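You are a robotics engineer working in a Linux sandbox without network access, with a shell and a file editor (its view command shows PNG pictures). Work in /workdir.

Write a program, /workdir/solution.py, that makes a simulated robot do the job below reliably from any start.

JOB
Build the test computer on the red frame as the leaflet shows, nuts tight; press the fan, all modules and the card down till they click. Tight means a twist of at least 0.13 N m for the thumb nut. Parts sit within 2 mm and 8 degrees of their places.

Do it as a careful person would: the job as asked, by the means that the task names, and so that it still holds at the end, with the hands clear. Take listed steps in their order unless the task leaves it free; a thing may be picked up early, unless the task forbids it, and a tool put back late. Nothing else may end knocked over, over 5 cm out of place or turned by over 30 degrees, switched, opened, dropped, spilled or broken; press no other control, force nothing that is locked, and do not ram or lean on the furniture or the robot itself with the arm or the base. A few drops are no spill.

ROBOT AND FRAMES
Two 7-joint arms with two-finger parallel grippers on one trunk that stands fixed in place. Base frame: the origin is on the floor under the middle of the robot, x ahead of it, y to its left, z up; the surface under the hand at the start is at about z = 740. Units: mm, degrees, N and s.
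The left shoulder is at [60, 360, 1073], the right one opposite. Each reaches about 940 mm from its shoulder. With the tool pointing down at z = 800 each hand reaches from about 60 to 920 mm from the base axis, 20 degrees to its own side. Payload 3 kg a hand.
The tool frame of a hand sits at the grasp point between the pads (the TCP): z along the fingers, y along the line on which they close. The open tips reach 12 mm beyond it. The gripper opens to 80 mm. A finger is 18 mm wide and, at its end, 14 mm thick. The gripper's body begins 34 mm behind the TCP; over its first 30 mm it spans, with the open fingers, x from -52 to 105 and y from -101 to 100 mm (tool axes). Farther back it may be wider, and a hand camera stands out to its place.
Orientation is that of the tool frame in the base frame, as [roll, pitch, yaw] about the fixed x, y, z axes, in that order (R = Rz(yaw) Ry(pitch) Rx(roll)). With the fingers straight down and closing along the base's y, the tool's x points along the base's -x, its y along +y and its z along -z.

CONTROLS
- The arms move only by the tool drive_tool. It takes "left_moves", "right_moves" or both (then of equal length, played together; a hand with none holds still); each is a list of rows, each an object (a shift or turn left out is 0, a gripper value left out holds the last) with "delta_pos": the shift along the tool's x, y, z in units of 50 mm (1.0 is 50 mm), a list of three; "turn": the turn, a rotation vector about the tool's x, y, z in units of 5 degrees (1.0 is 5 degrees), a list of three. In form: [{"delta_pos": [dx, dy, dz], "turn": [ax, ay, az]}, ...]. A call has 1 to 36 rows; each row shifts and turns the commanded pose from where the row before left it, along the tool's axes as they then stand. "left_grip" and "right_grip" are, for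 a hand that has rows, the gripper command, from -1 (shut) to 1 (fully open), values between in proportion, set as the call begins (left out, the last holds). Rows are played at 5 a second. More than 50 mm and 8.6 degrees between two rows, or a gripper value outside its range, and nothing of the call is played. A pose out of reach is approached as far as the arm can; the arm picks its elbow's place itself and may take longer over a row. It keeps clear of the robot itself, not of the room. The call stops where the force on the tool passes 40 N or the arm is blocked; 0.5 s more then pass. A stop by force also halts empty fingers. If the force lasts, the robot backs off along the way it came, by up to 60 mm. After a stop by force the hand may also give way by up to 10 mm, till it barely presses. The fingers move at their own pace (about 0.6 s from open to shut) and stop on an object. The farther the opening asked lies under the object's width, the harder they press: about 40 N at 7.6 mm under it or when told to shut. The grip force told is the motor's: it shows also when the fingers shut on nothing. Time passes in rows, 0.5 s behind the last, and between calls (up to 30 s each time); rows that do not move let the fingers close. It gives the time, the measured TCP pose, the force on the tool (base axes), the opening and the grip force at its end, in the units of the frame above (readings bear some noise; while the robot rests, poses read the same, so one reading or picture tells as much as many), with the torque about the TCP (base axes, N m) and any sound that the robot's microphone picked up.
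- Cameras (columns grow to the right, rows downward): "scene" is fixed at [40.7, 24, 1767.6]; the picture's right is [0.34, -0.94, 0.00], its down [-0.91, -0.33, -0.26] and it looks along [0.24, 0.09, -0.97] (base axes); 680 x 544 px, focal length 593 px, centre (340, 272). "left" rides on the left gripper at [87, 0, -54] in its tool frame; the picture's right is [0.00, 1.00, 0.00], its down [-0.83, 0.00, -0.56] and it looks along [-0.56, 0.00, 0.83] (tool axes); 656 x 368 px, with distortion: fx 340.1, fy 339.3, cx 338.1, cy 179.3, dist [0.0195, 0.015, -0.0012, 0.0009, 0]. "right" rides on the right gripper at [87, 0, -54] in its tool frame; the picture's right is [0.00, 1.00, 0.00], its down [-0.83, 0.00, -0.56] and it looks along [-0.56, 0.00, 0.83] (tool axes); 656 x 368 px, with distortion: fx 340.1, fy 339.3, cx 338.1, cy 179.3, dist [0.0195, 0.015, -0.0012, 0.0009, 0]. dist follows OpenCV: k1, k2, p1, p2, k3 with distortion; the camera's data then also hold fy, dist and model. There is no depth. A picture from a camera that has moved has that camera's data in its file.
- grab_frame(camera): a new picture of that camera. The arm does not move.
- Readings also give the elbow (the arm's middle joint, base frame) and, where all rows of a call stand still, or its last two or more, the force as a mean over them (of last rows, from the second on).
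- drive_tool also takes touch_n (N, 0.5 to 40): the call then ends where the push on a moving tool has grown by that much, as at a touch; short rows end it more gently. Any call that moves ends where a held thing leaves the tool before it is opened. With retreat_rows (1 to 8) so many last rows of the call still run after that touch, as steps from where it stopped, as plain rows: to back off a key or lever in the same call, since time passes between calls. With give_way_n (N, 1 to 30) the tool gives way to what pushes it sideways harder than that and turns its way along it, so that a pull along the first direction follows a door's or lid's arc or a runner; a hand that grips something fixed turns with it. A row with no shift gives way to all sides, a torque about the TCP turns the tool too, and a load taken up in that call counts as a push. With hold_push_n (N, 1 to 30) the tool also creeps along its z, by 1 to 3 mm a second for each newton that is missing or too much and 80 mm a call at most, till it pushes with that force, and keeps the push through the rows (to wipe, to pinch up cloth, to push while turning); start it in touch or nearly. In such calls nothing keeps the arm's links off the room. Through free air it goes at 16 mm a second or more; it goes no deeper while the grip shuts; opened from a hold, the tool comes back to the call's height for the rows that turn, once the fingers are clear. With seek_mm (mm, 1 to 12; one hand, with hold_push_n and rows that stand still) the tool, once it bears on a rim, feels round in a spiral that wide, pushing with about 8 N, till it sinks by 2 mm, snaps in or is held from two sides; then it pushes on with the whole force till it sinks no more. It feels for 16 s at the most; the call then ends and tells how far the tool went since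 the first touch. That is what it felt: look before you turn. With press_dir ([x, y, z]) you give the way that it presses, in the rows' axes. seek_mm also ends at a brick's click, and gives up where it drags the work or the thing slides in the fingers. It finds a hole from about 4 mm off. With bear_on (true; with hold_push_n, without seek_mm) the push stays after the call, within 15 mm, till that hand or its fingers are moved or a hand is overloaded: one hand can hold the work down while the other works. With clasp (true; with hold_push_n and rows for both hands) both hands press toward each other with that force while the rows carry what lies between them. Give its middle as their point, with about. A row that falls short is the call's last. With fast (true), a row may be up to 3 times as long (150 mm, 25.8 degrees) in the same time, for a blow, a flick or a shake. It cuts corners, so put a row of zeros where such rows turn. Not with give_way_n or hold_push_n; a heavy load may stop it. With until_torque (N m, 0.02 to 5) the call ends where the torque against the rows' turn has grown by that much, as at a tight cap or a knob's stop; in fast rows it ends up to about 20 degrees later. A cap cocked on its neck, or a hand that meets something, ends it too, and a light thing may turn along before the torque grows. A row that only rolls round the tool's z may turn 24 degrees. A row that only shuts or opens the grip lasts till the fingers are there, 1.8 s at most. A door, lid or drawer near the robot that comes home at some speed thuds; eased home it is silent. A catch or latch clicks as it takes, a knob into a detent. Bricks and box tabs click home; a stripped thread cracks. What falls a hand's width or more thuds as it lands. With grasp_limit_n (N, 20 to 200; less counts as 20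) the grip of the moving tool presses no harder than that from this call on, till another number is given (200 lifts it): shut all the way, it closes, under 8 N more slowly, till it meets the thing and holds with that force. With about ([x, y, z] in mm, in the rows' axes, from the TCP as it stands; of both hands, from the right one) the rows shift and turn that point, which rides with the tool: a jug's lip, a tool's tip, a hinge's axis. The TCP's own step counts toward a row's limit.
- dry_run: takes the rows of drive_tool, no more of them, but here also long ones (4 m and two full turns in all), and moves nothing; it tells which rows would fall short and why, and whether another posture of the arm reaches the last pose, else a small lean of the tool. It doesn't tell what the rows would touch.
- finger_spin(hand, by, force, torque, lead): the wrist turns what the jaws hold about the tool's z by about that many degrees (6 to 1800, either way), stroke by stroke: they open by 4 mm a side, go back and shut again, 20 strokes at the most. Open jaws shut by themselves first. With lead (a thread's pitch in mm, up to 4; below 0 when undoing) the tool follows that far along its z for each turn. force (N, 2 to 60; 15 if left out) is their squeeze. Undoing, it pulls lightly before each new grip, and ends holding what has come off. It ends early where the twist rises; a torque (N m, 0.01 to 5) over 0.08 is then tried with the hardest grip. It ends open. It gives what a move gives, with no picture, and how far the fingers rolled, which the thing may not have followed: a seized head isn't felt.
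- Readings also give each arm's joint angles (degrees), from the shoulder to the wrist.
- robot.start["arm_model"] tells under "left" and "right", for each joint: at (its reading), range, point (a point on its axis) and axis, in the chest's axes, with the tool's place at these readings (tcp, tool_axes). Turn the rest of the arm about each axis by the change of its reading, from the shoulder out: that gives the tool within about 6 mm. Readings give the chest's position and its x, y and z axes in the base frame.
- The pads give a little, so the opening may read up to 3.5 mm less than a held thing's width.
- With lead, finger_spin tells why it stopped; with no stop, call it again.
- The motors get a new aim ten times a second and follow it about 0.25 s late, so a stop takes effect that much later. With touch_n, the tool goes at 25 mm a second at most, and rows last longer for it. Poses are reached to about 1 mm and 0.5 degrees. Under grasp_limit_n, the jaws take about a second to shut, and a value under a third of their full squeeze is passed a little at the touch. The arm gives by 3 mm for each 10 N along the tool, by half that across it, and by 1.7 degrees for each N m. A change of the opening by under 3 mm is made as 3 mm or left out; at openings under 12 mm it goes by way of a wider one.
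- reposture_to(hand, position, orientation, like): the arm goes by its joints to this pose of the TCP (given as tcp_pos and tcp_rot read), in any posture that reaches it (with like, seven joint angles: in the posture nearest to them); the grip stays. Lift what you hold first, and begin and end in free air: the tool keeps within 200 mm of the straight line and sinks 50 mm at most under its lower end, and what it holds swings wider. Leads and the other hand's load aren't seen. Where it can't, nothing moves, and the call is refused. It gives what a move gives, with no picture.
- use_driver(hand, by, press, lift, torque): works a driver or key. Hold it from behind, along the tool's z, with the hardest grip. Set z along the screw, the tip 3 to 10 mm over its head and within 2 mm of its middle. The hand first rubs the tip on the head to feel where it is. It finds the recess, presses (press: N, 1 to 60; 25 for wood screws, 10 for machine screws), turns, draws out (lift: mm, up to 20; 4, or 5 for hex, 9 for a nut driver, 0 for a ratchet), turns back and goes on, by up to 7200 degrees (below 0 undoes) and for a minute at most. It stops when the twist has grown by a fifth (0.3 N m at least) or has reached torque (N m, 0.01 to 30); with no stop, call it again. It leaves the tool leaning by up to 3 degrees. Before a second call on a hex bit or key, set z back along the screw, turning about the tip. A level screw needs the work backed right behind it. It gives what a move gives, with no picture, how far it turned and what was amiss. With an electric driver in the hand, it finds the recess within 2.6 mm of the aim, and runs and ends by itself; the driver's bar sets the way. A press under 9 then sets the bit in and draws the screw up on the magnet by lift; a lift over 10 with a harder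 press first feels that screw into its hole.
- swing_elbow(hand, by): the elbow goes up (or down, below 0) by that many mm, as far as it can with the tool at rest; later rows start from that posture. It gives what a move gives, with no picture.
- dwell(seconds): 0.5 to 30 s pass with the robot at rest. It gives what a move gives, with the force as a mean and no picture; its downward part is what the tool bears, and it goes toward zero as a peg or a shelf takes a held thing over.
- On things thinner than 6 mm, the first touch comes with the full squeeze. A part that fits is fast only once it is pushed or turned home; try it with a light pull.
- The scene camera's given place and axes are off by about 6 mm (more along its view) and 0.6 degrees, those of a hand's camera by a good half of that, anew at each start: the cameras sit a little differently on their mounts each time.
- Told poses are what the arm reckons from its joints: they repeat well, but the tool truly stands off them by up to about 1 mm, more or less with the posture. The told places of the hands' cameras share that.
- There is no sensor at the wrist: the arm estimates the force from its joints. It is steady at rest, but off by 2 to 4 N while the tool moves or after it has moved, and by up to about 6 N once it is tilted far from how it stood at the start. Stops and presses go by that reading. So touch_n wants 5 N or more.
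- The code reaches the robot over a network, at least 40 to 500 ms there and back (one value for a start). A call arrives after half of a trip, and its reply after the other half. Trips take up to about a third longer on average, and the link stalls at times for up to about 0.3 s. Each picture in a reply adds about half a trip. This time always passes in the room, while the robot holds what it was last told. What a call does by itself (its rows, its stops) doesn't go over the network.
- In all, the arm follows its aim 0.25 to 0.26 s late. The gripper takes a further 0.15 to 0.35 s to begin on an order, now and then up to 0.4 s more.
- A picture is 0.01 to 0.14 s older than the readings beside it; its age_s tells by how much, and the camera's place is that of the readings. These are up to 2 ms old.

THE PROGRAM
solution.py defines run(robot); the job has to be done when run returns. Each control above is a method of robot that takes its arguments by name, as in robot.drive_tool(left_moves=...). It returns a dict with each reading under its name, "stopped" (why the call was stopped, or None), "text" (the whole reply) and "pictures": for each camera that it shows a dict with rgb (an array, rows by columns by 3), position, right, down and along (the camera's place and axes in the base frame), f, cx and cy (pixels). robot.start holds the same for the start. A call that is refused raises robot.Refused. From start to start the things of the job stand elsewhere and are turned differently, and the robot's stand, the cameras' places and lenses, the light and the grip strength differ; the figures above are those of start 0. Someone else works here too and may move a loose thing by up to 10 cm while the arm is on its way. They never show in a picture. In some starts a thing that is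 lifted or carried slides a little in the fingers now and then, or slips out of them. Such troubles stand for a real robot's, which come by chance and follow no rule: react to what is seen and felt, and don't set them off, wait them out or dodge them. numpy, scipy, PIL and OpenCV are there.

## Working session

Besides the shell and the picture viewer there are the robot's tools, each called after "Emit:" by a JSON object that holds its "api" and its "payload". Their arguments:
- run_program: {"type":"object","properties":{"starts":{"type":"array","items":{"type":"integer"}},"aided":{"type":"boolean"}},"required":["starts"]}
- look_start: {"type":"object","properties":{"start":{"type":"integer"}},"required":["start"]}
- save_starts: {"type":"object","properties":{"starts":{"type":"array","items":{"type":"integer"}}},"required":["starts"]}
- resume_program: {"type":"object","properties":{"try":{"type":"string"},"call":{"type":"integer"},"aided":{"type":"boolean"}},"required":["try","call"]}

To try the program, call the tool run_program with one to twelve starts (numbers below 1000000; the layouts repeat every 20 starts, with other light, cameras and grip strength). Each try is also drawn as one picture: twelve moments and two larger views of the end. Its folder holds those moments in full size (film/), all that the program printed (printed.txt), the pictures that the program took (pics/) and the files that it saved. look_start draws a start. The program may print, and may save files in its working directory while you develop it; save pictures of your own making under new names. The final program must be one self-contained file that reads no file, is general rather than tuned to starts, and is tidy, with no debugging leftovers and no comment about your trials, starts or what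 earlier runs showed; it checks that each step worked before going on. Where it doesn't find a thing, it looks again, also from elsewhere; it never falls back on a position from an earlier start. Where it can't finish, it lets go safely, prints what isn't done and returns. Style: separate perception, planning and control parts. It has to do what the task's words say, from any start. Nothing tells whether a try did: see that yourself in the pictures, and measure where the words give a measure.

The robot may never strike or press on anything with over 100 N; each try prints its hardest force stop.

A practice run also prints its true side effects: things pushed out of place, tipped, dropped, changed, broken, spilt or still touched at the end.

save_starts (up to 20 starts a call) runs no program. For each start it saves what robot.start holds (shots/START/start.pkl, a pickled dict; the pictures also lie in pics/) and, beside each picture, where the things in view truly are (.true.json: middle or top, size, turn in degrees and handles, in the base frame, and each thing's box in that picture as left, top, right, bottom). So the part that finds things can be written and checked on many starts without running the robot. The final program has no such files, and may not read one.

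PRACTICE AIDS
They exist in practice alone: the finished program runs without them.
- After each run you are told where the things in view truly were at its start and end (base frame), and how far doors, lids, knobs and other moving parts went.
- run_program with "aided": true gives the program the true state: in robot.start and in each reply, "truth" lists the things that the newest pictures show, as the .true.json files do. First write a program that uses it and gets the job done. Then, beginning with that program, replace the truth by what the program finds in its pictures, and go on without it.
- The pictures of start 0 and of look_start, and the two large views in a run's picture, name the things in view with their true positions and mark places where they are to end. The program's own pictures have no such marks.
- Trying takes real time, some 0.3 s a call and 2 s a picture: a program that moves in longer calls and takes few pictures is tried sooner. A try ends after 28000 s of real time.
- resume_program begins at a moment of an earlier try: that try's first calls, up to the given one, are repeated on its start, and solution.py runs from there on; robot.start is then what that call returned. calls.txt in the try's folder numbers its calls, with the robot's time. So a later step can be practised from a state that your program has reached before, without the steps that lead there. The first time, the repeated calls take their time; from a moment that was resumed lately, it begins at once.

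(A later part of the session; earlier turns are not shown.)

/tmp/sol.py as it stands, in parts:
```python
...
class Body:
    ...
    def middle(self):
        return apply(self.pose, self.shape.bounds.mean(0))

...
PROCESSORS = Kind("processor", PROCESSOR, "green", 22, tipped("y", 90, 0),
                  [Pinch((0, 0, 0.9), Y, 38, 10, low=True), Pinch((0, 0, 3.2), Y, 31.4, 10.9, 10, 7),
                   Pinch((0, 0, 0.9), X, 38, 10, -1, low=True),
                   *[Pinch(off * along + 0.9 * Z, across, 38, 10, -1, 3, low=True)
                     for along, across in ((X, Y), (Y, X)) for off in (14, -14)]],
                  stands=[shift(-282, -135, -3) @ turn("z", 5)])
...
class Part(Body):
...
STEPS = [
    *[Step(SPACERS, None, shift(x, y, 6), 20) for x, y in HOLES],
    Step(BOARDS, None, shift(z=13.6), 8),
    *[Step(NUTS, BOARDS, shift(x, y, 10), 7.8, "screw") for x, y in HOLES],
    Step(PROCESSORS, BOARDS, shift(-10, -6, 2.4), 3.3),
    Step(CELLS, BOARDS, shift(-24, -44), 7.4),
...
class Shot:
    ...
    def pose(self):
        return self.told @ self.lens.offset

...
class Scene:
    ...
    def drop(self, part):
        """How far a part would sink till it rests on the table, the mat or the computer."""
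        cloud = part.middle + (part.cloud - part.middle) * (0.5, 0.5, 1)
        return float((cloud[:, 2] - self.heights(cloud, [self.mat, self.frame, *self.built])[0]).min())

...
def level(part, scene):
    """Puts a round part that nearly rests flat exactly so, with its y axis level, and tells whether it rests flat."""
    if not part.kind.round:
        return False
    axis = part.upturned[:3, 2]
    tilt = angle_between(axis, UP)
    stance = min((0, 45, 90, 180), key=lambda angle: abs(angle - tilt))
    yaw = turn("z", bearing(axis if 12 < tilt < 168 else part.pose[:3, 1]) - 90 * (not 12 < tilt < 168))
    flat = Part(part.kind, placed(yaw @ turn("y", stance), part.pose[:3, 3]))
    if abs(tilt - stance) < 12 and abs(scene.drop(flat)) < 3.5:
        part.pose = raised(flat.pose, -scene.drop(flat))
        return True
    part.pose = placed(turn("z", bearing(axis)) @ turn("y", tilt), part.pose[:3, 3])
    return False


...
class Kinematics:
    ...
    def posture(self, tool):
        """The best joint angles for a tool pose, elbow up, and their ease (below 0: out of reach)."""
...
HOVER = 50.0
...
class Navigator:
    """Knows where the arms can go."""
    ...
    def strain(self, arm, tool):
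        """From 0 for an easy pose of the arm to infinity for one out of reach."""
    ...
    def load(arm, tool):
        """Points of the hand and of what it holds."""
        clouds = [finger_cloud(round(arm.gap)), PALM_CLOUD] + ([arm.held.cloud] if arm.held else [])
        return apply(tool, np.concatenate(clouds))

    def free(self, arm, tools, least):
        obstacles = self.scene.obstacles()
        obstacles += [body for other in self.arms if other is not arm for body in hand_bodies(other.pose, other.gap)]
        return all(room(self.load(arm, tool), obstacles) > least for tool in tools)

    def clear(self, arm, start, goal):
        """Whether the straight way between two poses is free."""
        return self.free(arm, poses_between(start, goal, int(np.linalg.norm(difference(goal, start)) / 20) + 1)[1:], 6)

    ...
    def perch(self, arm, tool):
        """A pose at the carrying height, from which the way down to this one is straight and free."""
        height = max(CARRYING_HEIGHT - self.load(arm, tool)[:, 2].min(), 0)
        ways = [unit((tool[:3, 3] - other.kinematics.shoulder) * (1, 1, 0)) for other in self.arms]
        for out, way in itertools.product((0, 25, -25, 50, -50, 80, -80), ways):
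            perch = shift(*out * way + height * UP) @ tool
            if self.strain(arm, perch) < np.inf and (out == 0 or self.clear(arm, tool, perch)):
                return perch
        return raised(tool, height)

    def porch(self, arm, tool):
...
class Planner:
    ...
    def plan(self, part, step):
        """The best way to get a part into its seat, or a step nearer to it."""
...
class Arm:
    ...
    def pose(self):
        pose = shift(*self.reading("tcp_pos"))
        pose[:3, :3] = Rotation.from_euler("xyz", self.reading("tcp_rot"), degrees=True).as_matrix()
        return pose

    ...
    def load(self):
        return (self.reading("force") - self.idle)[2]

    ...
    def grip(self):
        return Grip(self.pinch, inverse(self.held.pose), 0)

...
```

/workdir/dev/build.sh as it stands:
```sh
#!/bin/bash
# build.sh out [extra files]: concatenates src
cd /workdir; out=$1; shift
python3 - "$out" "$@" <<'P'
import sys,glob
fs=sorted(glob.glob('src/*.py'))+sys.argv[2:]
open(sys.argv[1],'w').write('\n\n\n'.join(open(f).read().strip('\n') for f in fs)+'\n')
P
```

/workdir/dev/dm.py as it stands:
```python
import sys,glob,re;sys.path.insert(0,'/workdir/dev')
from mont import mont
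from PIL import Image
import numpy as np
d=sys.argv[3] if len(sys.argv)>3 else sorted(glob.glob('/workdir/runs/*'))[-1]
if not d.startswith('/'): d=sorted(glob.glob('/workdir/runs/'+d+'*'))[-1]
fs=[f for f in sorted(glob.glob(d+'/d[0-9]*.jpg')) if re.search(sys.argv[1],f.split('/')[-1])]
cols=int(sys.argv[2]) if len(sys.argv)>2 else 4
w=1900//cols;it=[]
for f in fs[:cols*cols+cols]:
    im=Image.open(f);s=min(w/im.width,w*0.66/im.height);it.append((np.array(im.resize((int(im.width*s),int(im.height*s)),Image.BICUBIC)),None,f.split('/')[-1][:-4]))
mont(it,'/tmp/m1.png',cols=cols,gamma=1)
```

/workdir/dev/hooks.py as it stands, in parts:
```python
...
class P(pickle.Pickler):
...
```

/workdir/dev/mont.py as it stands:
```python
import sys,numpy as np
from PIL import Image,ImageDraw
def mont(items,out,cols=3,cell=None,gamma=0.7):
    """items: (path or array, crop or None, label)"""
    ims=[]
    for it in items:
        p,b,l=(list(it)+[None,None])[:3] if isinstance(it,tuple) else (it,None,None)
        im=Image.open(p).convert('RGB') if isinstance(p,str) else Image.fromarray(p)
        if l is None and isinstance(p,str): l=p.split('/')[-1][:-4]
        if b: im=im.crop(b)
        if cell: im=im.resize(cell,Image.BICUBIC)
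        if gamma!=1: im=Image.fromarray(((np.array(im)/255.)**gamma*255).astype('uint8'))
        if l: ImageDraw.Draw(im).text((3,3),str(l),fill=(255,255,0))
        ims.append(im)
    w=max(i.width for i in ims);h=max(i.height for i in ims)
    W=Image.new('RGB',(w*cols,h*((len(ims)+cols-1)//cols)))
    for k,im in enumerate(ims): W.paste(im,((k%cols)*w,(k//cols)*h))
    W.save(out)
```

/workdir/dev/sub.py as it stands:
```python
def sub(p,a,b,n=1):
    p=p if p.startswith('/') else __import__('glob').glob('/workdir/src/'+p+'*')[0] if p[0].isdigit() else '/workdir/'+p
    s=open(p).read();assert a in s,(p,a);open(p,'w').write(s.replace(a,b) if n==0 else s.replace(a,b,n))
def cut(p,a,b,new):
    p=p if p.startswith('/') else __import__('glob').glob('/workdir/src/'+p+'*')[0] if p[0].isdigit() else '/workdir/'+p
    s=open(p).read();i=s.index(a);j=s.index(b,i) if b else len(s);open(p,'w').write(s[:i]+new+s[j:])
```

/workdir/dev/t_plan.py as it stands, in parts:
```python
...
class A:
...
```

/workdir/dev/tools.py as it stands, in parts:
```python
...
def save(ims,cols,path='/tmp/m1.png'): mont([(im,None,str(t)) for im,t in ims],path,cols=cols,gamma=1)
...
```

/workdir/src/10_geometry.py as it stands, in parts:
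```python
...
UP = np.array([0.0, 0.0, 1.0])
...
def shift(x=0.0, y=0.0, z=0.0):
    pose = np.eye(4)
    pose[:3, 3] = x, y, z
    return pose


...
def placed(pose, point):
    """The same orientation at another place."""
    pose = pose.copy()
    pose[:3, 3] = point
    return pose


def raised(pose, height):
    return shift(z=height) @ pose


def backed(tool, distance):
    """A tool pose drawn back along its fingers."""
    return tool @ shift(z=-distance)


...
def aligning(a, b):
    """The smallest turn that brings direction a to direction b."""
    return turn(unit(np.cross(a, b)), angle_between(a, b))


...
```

```bash
cd /workdir && dev/py dev/t_slide.py nut spacer fan board card drive power; awk '$1>=355 && $1<=380' runs/053_start315/log.txt | cut -c1-170; echo; awk '$1>=378 && $1<=405' runs/053_start317/log.txt | cut -c1-170; python3 dev/dm.py 'd0(36|37)[0-9]_r_proc' 4 053_start315; cp /tmp/m1.png /tmp/m2.png;  python3 dev/dm.py 'd0(38|39|40)[0-9]_r_proc' 4 053_start317; python3 -c "
from PIL import Image
a,b=Image.open('/tmp/m2.png'),Image.open('/tmp/m1.png');c=Image.new('RGB',(max(a.width,b.width),a.height+b.height));c.paste(a,(0,0));c.paste(b,(0,a.height));c.save('/tmp/m1.png');print(c.size)"
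```

```text
thumb nut      still: 0/16 bad, score 0.72 | slid: ok 27, 1.2-3mm 4, >3mm 1 of 32; 1.2s [0.73 0.73 0.73 0.73 0.77]
spacer         still: 0/16 bad, score 0.69 | slid: ok 28, 1.2-3mm 4, >3mm 0 of 32; 0.8s [0.49 0.68 0.69 0.71]
fan            still: 0/16 bad, score 0.75 | slid: ok 32, 1.2-3mm 0, >3mm 0 of 32; 1.5s []
board          still: 0/16 bad, score 0.51 | slid: ok 30, 1.2-3mm 1, >3mm 1 of 32; 4.9s [0.21 0.48]
card           still: 0/16 bad, score 0.60 | slid: ok 24, 1.2-3mm 7, >3mm 1 of 32; 1.8s [0.5  0.53 0.53 0.54 0.57 0.58 0.62 0.63]
drive          still: 0/1 bad, score 0.60 | slid: ok 2, 1.2-3mm 0, >3mm 0 of 2; 1.6s []
power module   still: 0/1 bad, score 0.51 | slid: ok 2, 1.2-3mm 0, >3mm 0 of 2; 1.9s []
 356  993   take processor [271.6  82.  749.5] t0 left cost 5.7 lean 7 open 51  
 360  999   reloc processor 0.77 [-0.5 -1.8  0.2  2.2 -3.2 -0.3] t3 TRUE[1.1 0.9 0.3] t0 y-150.0
 362 1002   reloc processor 0.64 [-0.1 -0.   0.2 -0.5  0.7  0.1] t2 TRUE[1.1 0.9 0.2] t0 y-150.0
 367 1009   closed gap 30.7 [ 2.  -0.1 24.8] F [-0.3 -1.3  1.8]
 367 1009   TROUBLE Lost the processor was missed by the fingers
 373 1017   stock - [] + processor(272,80 t3 s56) n 18
 380 1031   stock - ['processor'] + processor(272,80 t1 s62) n 18
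 380 1031   take processor [272.5  80.4 750. ] t1 right cost 7.0 lean 6 open 51  

 378  954   take processor [271.5  92.6 750.2] t0 left cost 5.4 lean 7 open 51  
 382  960   reloc processor 0.65 [-0.2 -0.3  0.3  3.2 -1.7  0.2] t3 TRUE[-0.2 -0.1 -0.6] t0 y-90.0
 382  960   take processor [271.2  92.1 750.6] t3 left cost 4.9 lean 3 open 51  
 384  962   reloc processor 0.65 [ 0.  -0.1 -0.  -0.2 -0.2  0. ] t3 TRUE[-0.2 -0.  -0.5] t0 y-90.0
 386  966   reloc processor 0.46 [-0.  -0.1 -0.  -0.8  0.1 -0.1] t2 TRUE[-0.2  0.  -0.5] t0 y-90.0
 388  969   ! drive_tool ['stopped in row 2 (left hand): the force on the tool passed its limit at 40 N (the readings are from after the stop); the commanded']
 391  973   closed gap 30.8 [-1.2 -0.4 24.2] F [-0.2 -1.6 -0.2]
 391  973   TROUBLE Lost the processor was missed by the fingers
 397  981   stock - [] + processor(270,92 t2 s53) n 18
 404  995   stock - ['processor'] + processor(270,92 t1 s57) n 18
 404  995   take processor [270.6  92.5 750.6] t1 right cost 9.2 lean 1 open 44  
(1716, 626)
```

View /tmp/m1.png

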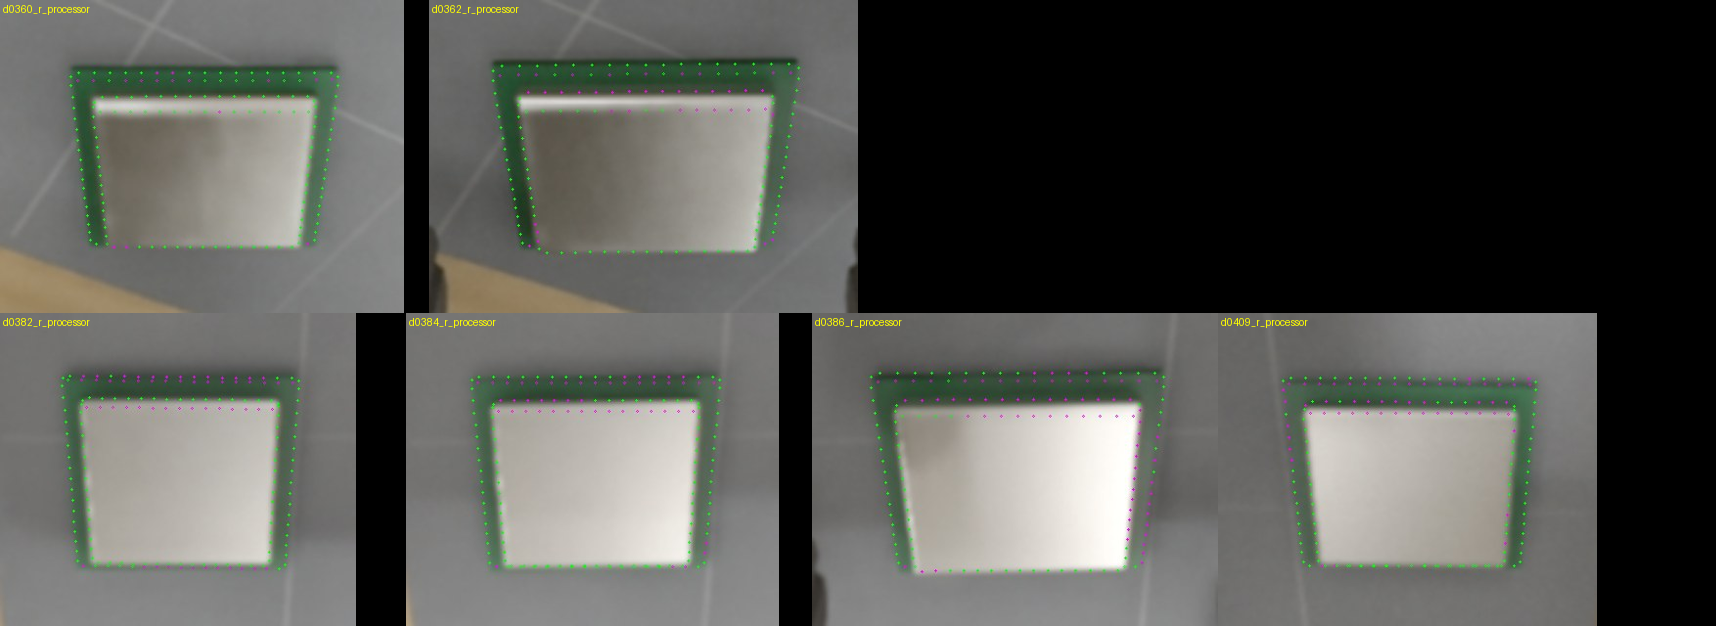

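```bash
cd /workdir && awk '$1>=245 && $1<=256 || $1>=294 && $1<=312' runs/053_start315/log.txt | cut -c1-260 | grep -v stroke; sed -n '246,250p;295,300p' runs/053_start315/calls.txt; echo; awk '$1>=92 && $1<=104 || $1>=345 && $1<=375' runs/053_start307/log.txt | cut -c1-240; python3 -c "
import pickle;s=pickle.load(open('runs/053_start315/start.pkl','rb'));print(s['arm_model']['right']['range'])"
```

```text
 245  564   base board 0.75 [-0.5 -0.7 -0.1 -0.4] total [-3.6  1.   0.7  0.4]
 245  564   sits True 0.64 [0.7 0.1 0.5] t0.5 TRUE[ 1.  -0.1  0.5] t0 y-102.0
 245  564  === step 7 thumb nut real 1067
 245  564   take nut [ 216.7 -172.4  746.7] t0 right cost 9.7 lean 14 open 33  
 249  585   ! drive_tool ['right hand out of reach, approached as far as the arm can: row 3 (row 3: joint 4 at its end (1 is at the shoulder); short by 23.0 ']
 249  585   TROUBLE Trouble the right hand was stopped on its way
 249  585   take nut [ 221.6 -241.4  746.7] t0 right cost 10.2 lean 22 open 33  
 253  608   reloc nut 0.77 [ 1.1  1.4 -0.   0.   0.   0. ] t0 TRUE[-0.7  0.1  0.3] t0 y-111.0
 255  611   reloc nut 0.67 [ 0.1  0.  -0.   0.   0.   0. ] t0 TRUE[-0.8  0.   0.3] t0 y-111.0
 294  752   base board 0.56 [-0.7 -0.2  0.4  0.3] total [-3.4  0.1  1.2  0.6]
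 294  752   sits True 0.72 [ 0.5  0.1 -0.1] t0.2 TRUE[ 0.2  0.2 -0.8] t0 y-126.0
 294  752  === step 8 thumb nut real 1362
 294  752   take nut [ 216.7 -172.4  746.7] t0 right cost 5.9 lean 14 open 33  
 297  763   ! drive_tool ['right hand out of reach, approached as far as the arm can: row 3 (row 3: joint 4 at its end (1 is at the shoulder); short by 23.0 ']
 297  763   TROUBLE Trouble the right hand was stopped on its way
 297  763   take nut [ 216.7 -172.4  746.7] t0 right cost 11.2 lean 14 open 33  
 301  772   reloc nut 0.78 [ 0.3  1.5 -0.   0.   0.   0. ] t0 TRUE[ 0.  -0.1  0.3] t0 y105.0
 303  776   reloc nut 0.54 [ 0.   0.2 -0.   0.   0.   0. ] t0 TRUE[ 0.  -0.3  0.3] t0 y105.0
 304  778   ! drive_tool ['stopped in row 6 (right hand): the force on the tool passed its limit at 40 N (the readings are from after the stop); the commande']
 306  780   closed gap 18.6 [ 0.1 -1.3  1.6] F [ 0.   0.8 -0.6]
 311  788   held 0.62 [ 0.  -0.  -0.4  0.  -0.8  0. ] [-2.4 -0.  13.7]  
 311  788   base board 0.70 [ 0.2  0.2 -0.5  0. ] total [-3.1  0.3  0.7  0.6]
246 573.9 s drive_tool
247 577.8 s reposture_to
248 581.3 s reposture_to
249 585.3 s drive_tool
250 602.3 s drive_tool
295 767.6 s drive_tool
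296 770.8 s reposture_to
297 772.0 s drive_tool
298 772.0 s grab_frame
299 775.7 s drive_tool
300 775.8 s grab_frame

  92  206   base frame 0.74 [-0.1  0.3 -0.2 -0. ] total [ 0.3 -0.3 -0.1  0.1]
  92  206   sits True 0.75 [-0.3 -0.   0.5] t0.3 TRUE[0.4 0.  0.1] t0 y127.0
  92  206  === step 3 spacer real 478
  92  206   take spacer [ 221.6 -123.   745.8] t0 right cost 3.2 lean 7 open 25  
  96  216   reloc spacer 0.75 [ 0.2 -0.2 -0.   0.   0.   0. ] t0 TRUE[0.2 0.2 0.2] t0 y2.0
  97  218   ! drive_tool ['right hand out of reach, approached as far as the arm can: row 1 (row 1: joint 7 at its end (1 is at the shoulder); short by 28.0 ']
  97  218   TROUBLE Trouble the right hand was stopped on its way
  97  218   take spacer [ 221.8 -123.2  745.8] t0 right cost 5.6 lean 7 open 25  
 101  231   reloc spacer 0.58 [-0.4  0.2  0.   0.   0.   0. ] t0 TRUE[ 0.5 -0.   0.2] t0 y2.0
 103  235   reloc spacer 0.50 [-0.  -0.1  0.   0.   0.   0. ] t0 TRUE[0.6 0.1 0.2] t0 y2.0
 346  923   REFUSED reposture_to it found no way there; nothing moved [ 39.   7.  -5. 142.  25.  72.  17.] [ 11. -20.  43. 171. -62.  12. 115.] [269. -97. 883.]
 348  925   REFUSED reposture_to it found no way there; nothing moved [ 53. -17.  -2. 145.  -1.  52.   0.] [ 11. -20.  43. 171. -62.  12. 115.] [269. -97. 883.]
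 350  927   REFUSED reposture_to it found no way there; nothing moved [ 50. -17.  -4. 144.  -1.  52.   1.] [ 11. -20.  43. 171. -62.  12. 115.] [269. -97. 883.]
 353  930   REFUSED reposture_to it found no way there; nothing moved [ 53. -17.  -1. 144.  -0.  52.   0.] [ 11. -20.  43. 171. -62.  12. 115.] [269. -97. 883.]
 357  939   ! drive_tool ["right hand out of reach, approached as far as the arm can: row 1 (row 1: the arm would meet the robot's body; short by 38.0 mm and"]
 357  939   TROUBLE Trouble the right hand was stopped on its way
 357  939   take nut [ 286.3 -116.2  757.8] t89 left cost 17.6 lean 29 open 33 rest 
 361  952   reloc nut 0.66 [ 2.1  3.  -0.  -0.   0.  -0.5] t89 TRUE[ 0.6  0.3 -0.8] t90 y90.0
 363  957   reloc nut 0.53 [ 0.   0.  -0.  -0.   0.  -0.1] t89 TRUE[ 0.6  0.2 -0.8] t90 y90.0
 365  962   closed gap 17.6 [ 0.4 -0.2 -0.6] F [1.  1.  1.1]
 370  972   SEEK 0.21 0.08 [0. 0. 0. 0. 0. 0.]
 370  972   held 0.21 [ 0.3  0.   0.2  0.  -0.4  0. ] [0.3 0.  9.5]  
 372  978   touch_down 1 left -14.3 (-78.5 95.5|-7.7 12.6 -0.19)  -> left -21.5 (-78.3 95.7|-7.7 12.6 -0.19) F[-0.3  1.3  0.6] gap 17.6
 374  982   take nut [271.2  93.6 755.3] t0 left cost 0.2 lean 0 open 33  
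[[-164.0, 164.0], [-99.0, 99.0], [-164.0, 164.0], [6.0, 174.0], [-164.0, 164.0], [-33.0, 179.0], [-209.0, 119.0]]
```

```bash
cd /workdir && cat > dev/e.py <<'EOF'
from sub import *
sub('55','''        """A pose at the carrying height, from which the way down to this one is straight and free."""
''','''        """An easy pose at the carrying height, from which the way down to this one is straight and free."""
''')
sub('55','''        for out, way in itertools.product((0, 25, -25, 50, -50, 80, -80), ways):
            perch = shift(*out * way + height * UP) @ tool
            if self.strain(arm, perch) < np.inf and (out == 0 or self.clear(arm, tool, perch)):
                return perch
        return raised(tool, height)
''','''        above = raised(tool, height)
        if self.strain(arm, above) < 1:
            return above
        options = [(out, shift(*out * way) @ above) for out in (0, 25, -25, 50, -50, 80, -80) for way in ways]
        options = [(self.strain(arm, perch) + abs(out) / 60, out, perch) for out, perch in options]
        for cost, out, perch in sorted(options, key=lambda option: option[0]):
            if cost < np.inf and (out == 0 or self.clear(arm, tool, perch)):
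                return perch
        return above
''')
sub('35','''    """Puts a round part that nearly rests flat exactly so, with its y axis level, and tells whether it rests flat."""
    if not part.kind.round:
        return False
''','''    """Puts a processor or a round part that nearly rests flat exactly so, and tells whether it does.

    A round part is given the spin in which its y axis is level.
    """
    if not part.kind.round:
        flat = Part(part.kind, placed(aligning(part.pose[:3, 2], UP) @ part.pose, part.pose[:3, 3]))
        if part.kind is not PROCESSORS or part.tilt > 5 or abs(scene.drop(flat)) > 2.5:
            return False
        part.pose = raised(flat.pose, -scene.drop(flat))
        return True
''')
EOF
dev/py dev/e.py; sed -n '/^def aligning/,/^def /p' src/10_geometry.py; grep -n "level(" src/*
cat > /tmp/t8.py <<'EOF'
from tools import *
from t_plan import A
s=pickle.load(open('/workdir/runs/053_start315/start.pkl','rb'));arms=[A(x,s) for x in ('right','left')]
i,c,sc,_,_=load('053_start315/state07');nav=Navigator(sc,arms);pl=Planner(nav)
for st,n,pos in (('315',7,(216.7,-172.4)),('300',2,(220.4,426.9)),('307',3,(221.6,-123))):
    i,c,sc,_,_=load('053_start%s/state%02d'%(st,n));nav=Navigator(sc,arms);pl=Planner(nav)
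    p=min(sc.loose,key=lambda p:np.linalg.norm(p.middle[:2]-pos));P=pl.plan(p,STEPS[n]);t=p.pose@P.grip.pose
    for name,T in (('grip',t),('hover',backed(t,HOVER)),('perch',nav.perch(P.arm,backed(t,HOVER))),('up',raised(t,22)),('perch2',nav.perch(P.arm,raised(t,22)))):
        print(st,P.arm.side,name,T[:3,3].round(),P.arm.kinematics.posture(T)[0].round(),'%.1f'%nav.strain(P.arm,T))
EOF
dev/py /tmp/t8.py
```

```text
def aligning(a, b):
    """The smallest turn that brings direction a to direction b."""
    return turn(unit(np.cross(a, b)), angle_between(a, b))


DOWN = turn("y", 180)
src/35_finding.py:230:def level(part, scene):
src/35_finding.py:310:            level(part, scene)
src/38_tracking.py:49:    if level(part, scene):
src/38_tracking.py:51:        level(part, scene)
315 right grip [ 214. -172.  759.] [  50.   26.   28.  171.   66.  -30. -147.] 2.2
315 right hover [ 202. -167.  807.] [  34.   18.   50.  168.   97.  -28. -175.] 2.4
315 right perch [ 250. -103.  882.] [ 56. -16.  -2. 171. -36.  26. -73.] 1.5
315 right up [ 214. -172.  781.] [  64.   18.   18.  172.   76.  -21. -153.] 2.1
315 right perch2 [ 265. -110.  882.] [ 54. -16.  -3. 170. -37.  25. -75.] 1.4
300 left grip [224. 426. 759.] [-18.  10.  -0. 172. -37.  28.   3.] 1.9
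300 left hover [248. 419. 802.] [-17.  -2.   6. 172. -21.  38.  -7.] 2.0
300 left perch [296. 434. 883.] [-11. -14.   2. 165. -15.  57. -15.] 0.0
300 left up [224. 426. 781.] [107.  80. -67. 169.  81.  83. -73.] 2.6
300 left perch2 [299. 455. 883.] [-15. -13.   1. 164. -17.  57. -17.] 0.0
307 right grip [ 223. -123.  756.] [ 64.  15.   1. 164.  59.   8.   5.] 0.0
307 right hover [ 229. -123.  805.] [ 45.   1.  13. 170.  25.  14.  31.] 1.7
307 right perch [258. -82. 881.] [ 56. -11.  -3. 163.  10.  32.  43.] 0.0
307 right up [ 223. -123.  778.] [ 65.   9.  -2. 168.  45.  10.  17.] 0.7
307 right perch2 [251. -82. 881.] [ 54. -11.   0. 164.  11.  32.  43.] 0.0
```

```bash
cd /workdir; ls; wc -l src/*; cat dev/mk; cat dev/build.sh
```

```text
__pycache__
dev
pics
runs
shots
solution.py
src
start0
    10 src/00_head.py
    98 src/10_geometry.py
   181 src/20_shapes.py
    76 src/25_parts.py
   157 src/26_kinds.py
    32 src/27_hand.py
   260 src/30_vision.py
   315 src/35_finding.py
   137 src/36_strays.py
   170 src/38_tracking.py
    99 src/50_kinematics.py
   134 src/55_planning.py
   327 src/56_grasping.py
   277 src/60_arm.py
   113 src/65_survey.py
   176 src/70_handling.py
   211 src/75_fitting.py
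   124 src/80_job.py
  2897 total
#!/bin/bash
# mk [SCREW=0] [LAST=4] [SKIP=5,6] [RESUME=runs/x/stateNN.pk] [DUMP=0] [EXTRA=file]: builds solution.py with the dev hooks
cd /workdir; SCREW=1;LAST=99;SKIP=;RESUME=;DUMP=1;EXTRA=
for a in "$@"; do eval "$a"; done
[ -n "$RESUME" ] && RESUME=$(realpath $RESUME)
echo "SCREW=$SCREW;LAST=$LAST;SKIP=[$SKIP];RESUME='$RESUME';DUMP=$DUMP" > /tmp/flags.py
dev/build.sh solution.py /tmp/flags.py dev/hooks.py $EXTRA; python3 -m pyflakes solution.py 2>/dev/null | grep -i undefined; python3 -c "import ast;ast.parse(open('solution.py').read())"
#!/bin/bash
# build.sh out [extra files]: concatenates src
cd /workdir; out=$1; shift
python3 - "$out" "$@" <<'P'
import sys,glob
fs=sorted(glob.glob('src/*.py'))+sys.argv[2:]
open(sys.argv[1],'w').write('\n\n\n'.join(open(f).read().strip('\n') for f in fs)+'\n')
P
```

```bash
cd /workdir; cat src/10_geometry.py; grep -n "def level" -A22 src/*.py
```

```text
# ----------------------------------------------------------------------------
# Geometry: poses are 4 x 4 matrices, lengths are mm, angles degrees
# ----------------------------------------------------------------------------

UP = np.array([0.0, 0.0, 1.0])


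def unit(v):
    v = np.asarray(v, float)
    return v / np.maximum(np.linalg.norm(v, axis=-1, keepdims=True), 1e-9)


def shift(x=0.0, y=0.0, z=0.0):
    pose = np.eye(4)
    pose[:3, 3] = x, y, z
    return pose


def turn(axis, angle=1.0):
    """A turn about 'x', 'y' or 'z', or by a rotation vector."""
    if isinstance(axis, str):
        axis = np.eye(3)["xyz".index(axis)]
    pose = np.eye(4)
    pose[:3, :3] = Rotation.from_rotvec(np.asarray(axis, float) * angle, degrees=True).as_matrix()
    return pose


def placed(pose, point):
    """The same orientation at another place."""
    pose = pose.copy()
    pose[:3, 3] = point
    return pose


def raised(pose, height):
    return shift(z=height) @ pose


def backed(tool, distance):
    """A tool pose drawn back along its fingers."""
    return tool @ shift(z=-distance)


def inverse(pose):
    return placed(placed(pose, 0).T, -pose[:3, :3].T @ pose[:3, 3])


def apply(pose, points):
    return np.asarray(points, float) @ pose[:3, :3].T + pose[:3, 3]


def rotation_vector(pose):
    return Rotation.from_matrix(pose[:3, :3]).as_rotvec(degrees=True)


def nudged(pose, step):
    """Shifted by step[:3] and turned about its own origin by step[3:], both in outer axes."""
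    return placed(turn(step[3:]) @ pose, pose[:3, 3] + step[:3])


def difference(a, b):
    """The step that nudges pose b to pose a."""
    return np.r_[a[:3, 3] - b[:3, 3], rotation_vector(a @ inverse(b))]


def poses_between(a, b, count):
    """Poses along the straight way from a to b, both included."""
    step = difference(b, a)
    return [nudged(a, step * i / count) for i in range(count + 1)]


def angle_between(a, b):
    return float(np.degrees(np.arccos(np.clip(unit(a) @ unit(b), -1, 1))))


def bearing(v):
    return float(np.degrees(np.arctan2(v[1], v[0])))


def wrapped(angle, period=360.0):
    return (angle + period / 2) % period - period / 2


def frame_from(y_axis, z_axis, point):
    """A pose with this z axis, and its y axis as near to y_axis as can be."""
    z = unit(z_axis)
    x = unit(np.cross(y_axis, z))
    pose = shift(*point)
    pose[:3, :3] = np.c_[x, np.cross(z, x), z]
    return pose


def aligning(a, b):
    """The smallest turn that brings direction a to direction b."""
    return turn(unit(np.cross(a, b)), angle_between(a, b))


DOWN = turn("y", 180)
src/35_finding.py:230:def level(part, scene):
src/35_finding.py-231-    """Puts a processor or a round part that nearly rests flat exactly so, and tells whether it does.
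src/35_finding.py-232-
src/35_finding.py-233-    A round part is given the spin in which its y axis is level.
src/35_finding.py-234-    """
src/35_finding.py-235-    if not part.kind.round:
src/35_finding.py-236-        flat = Part(part.kind, placed(aligning(part.pose[:3, 2], UP) @ part.pose, part.pose[:3, 3]))
src/35_finding.py-237-        if part.kind is not PROCESSORS or part.tilt > 5 or abs(scene.drop(flat)) > 2.5:
src/35_finding.py-238-            return False
src/35_finding.py-239-        part.pose = raised(flat.pose, -scene.drop(flat))
src/35_finding.py-240-        return True
src/35_finding.py-241-    axis = part.upturned[:3, 2]
src/35_finding.py-242-    tilt = angle_between(axis, UP)
src/35_finding.py-243-    stance = min((0, 45, 90, 180), key=lambda angle: abs(angle - tilt))
src/35_finding.py-244-    yaw = turn("z", bearing(axis if 12 < tilt < 168 else part.pose[:3, 1]) - 90 * (not 12 < tilt < 168))
src/35_finding.py-245-    flat = Part(part.kind, placed(yaw @ turn("y", stance), part.pose[:3, 3]))
src/35_finding.py-246-    if abs(tilt - stance) < 12 and abs(scene.drop(flat)) < 3.5:
src/35_finding.py-247-        part.pose = raised(flat.pose, -scene.drop(flat))
src/35_finding.py-248-        return True
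src/35_finding.py-249-    part.pose = placed(turn("z", bearing(axis)) @ turn("y", tilt), part.pose[:3, 3])
src/35_finding.py-250-    return False
src/35_finding.py-251-
src/35_finding.py-252-
```

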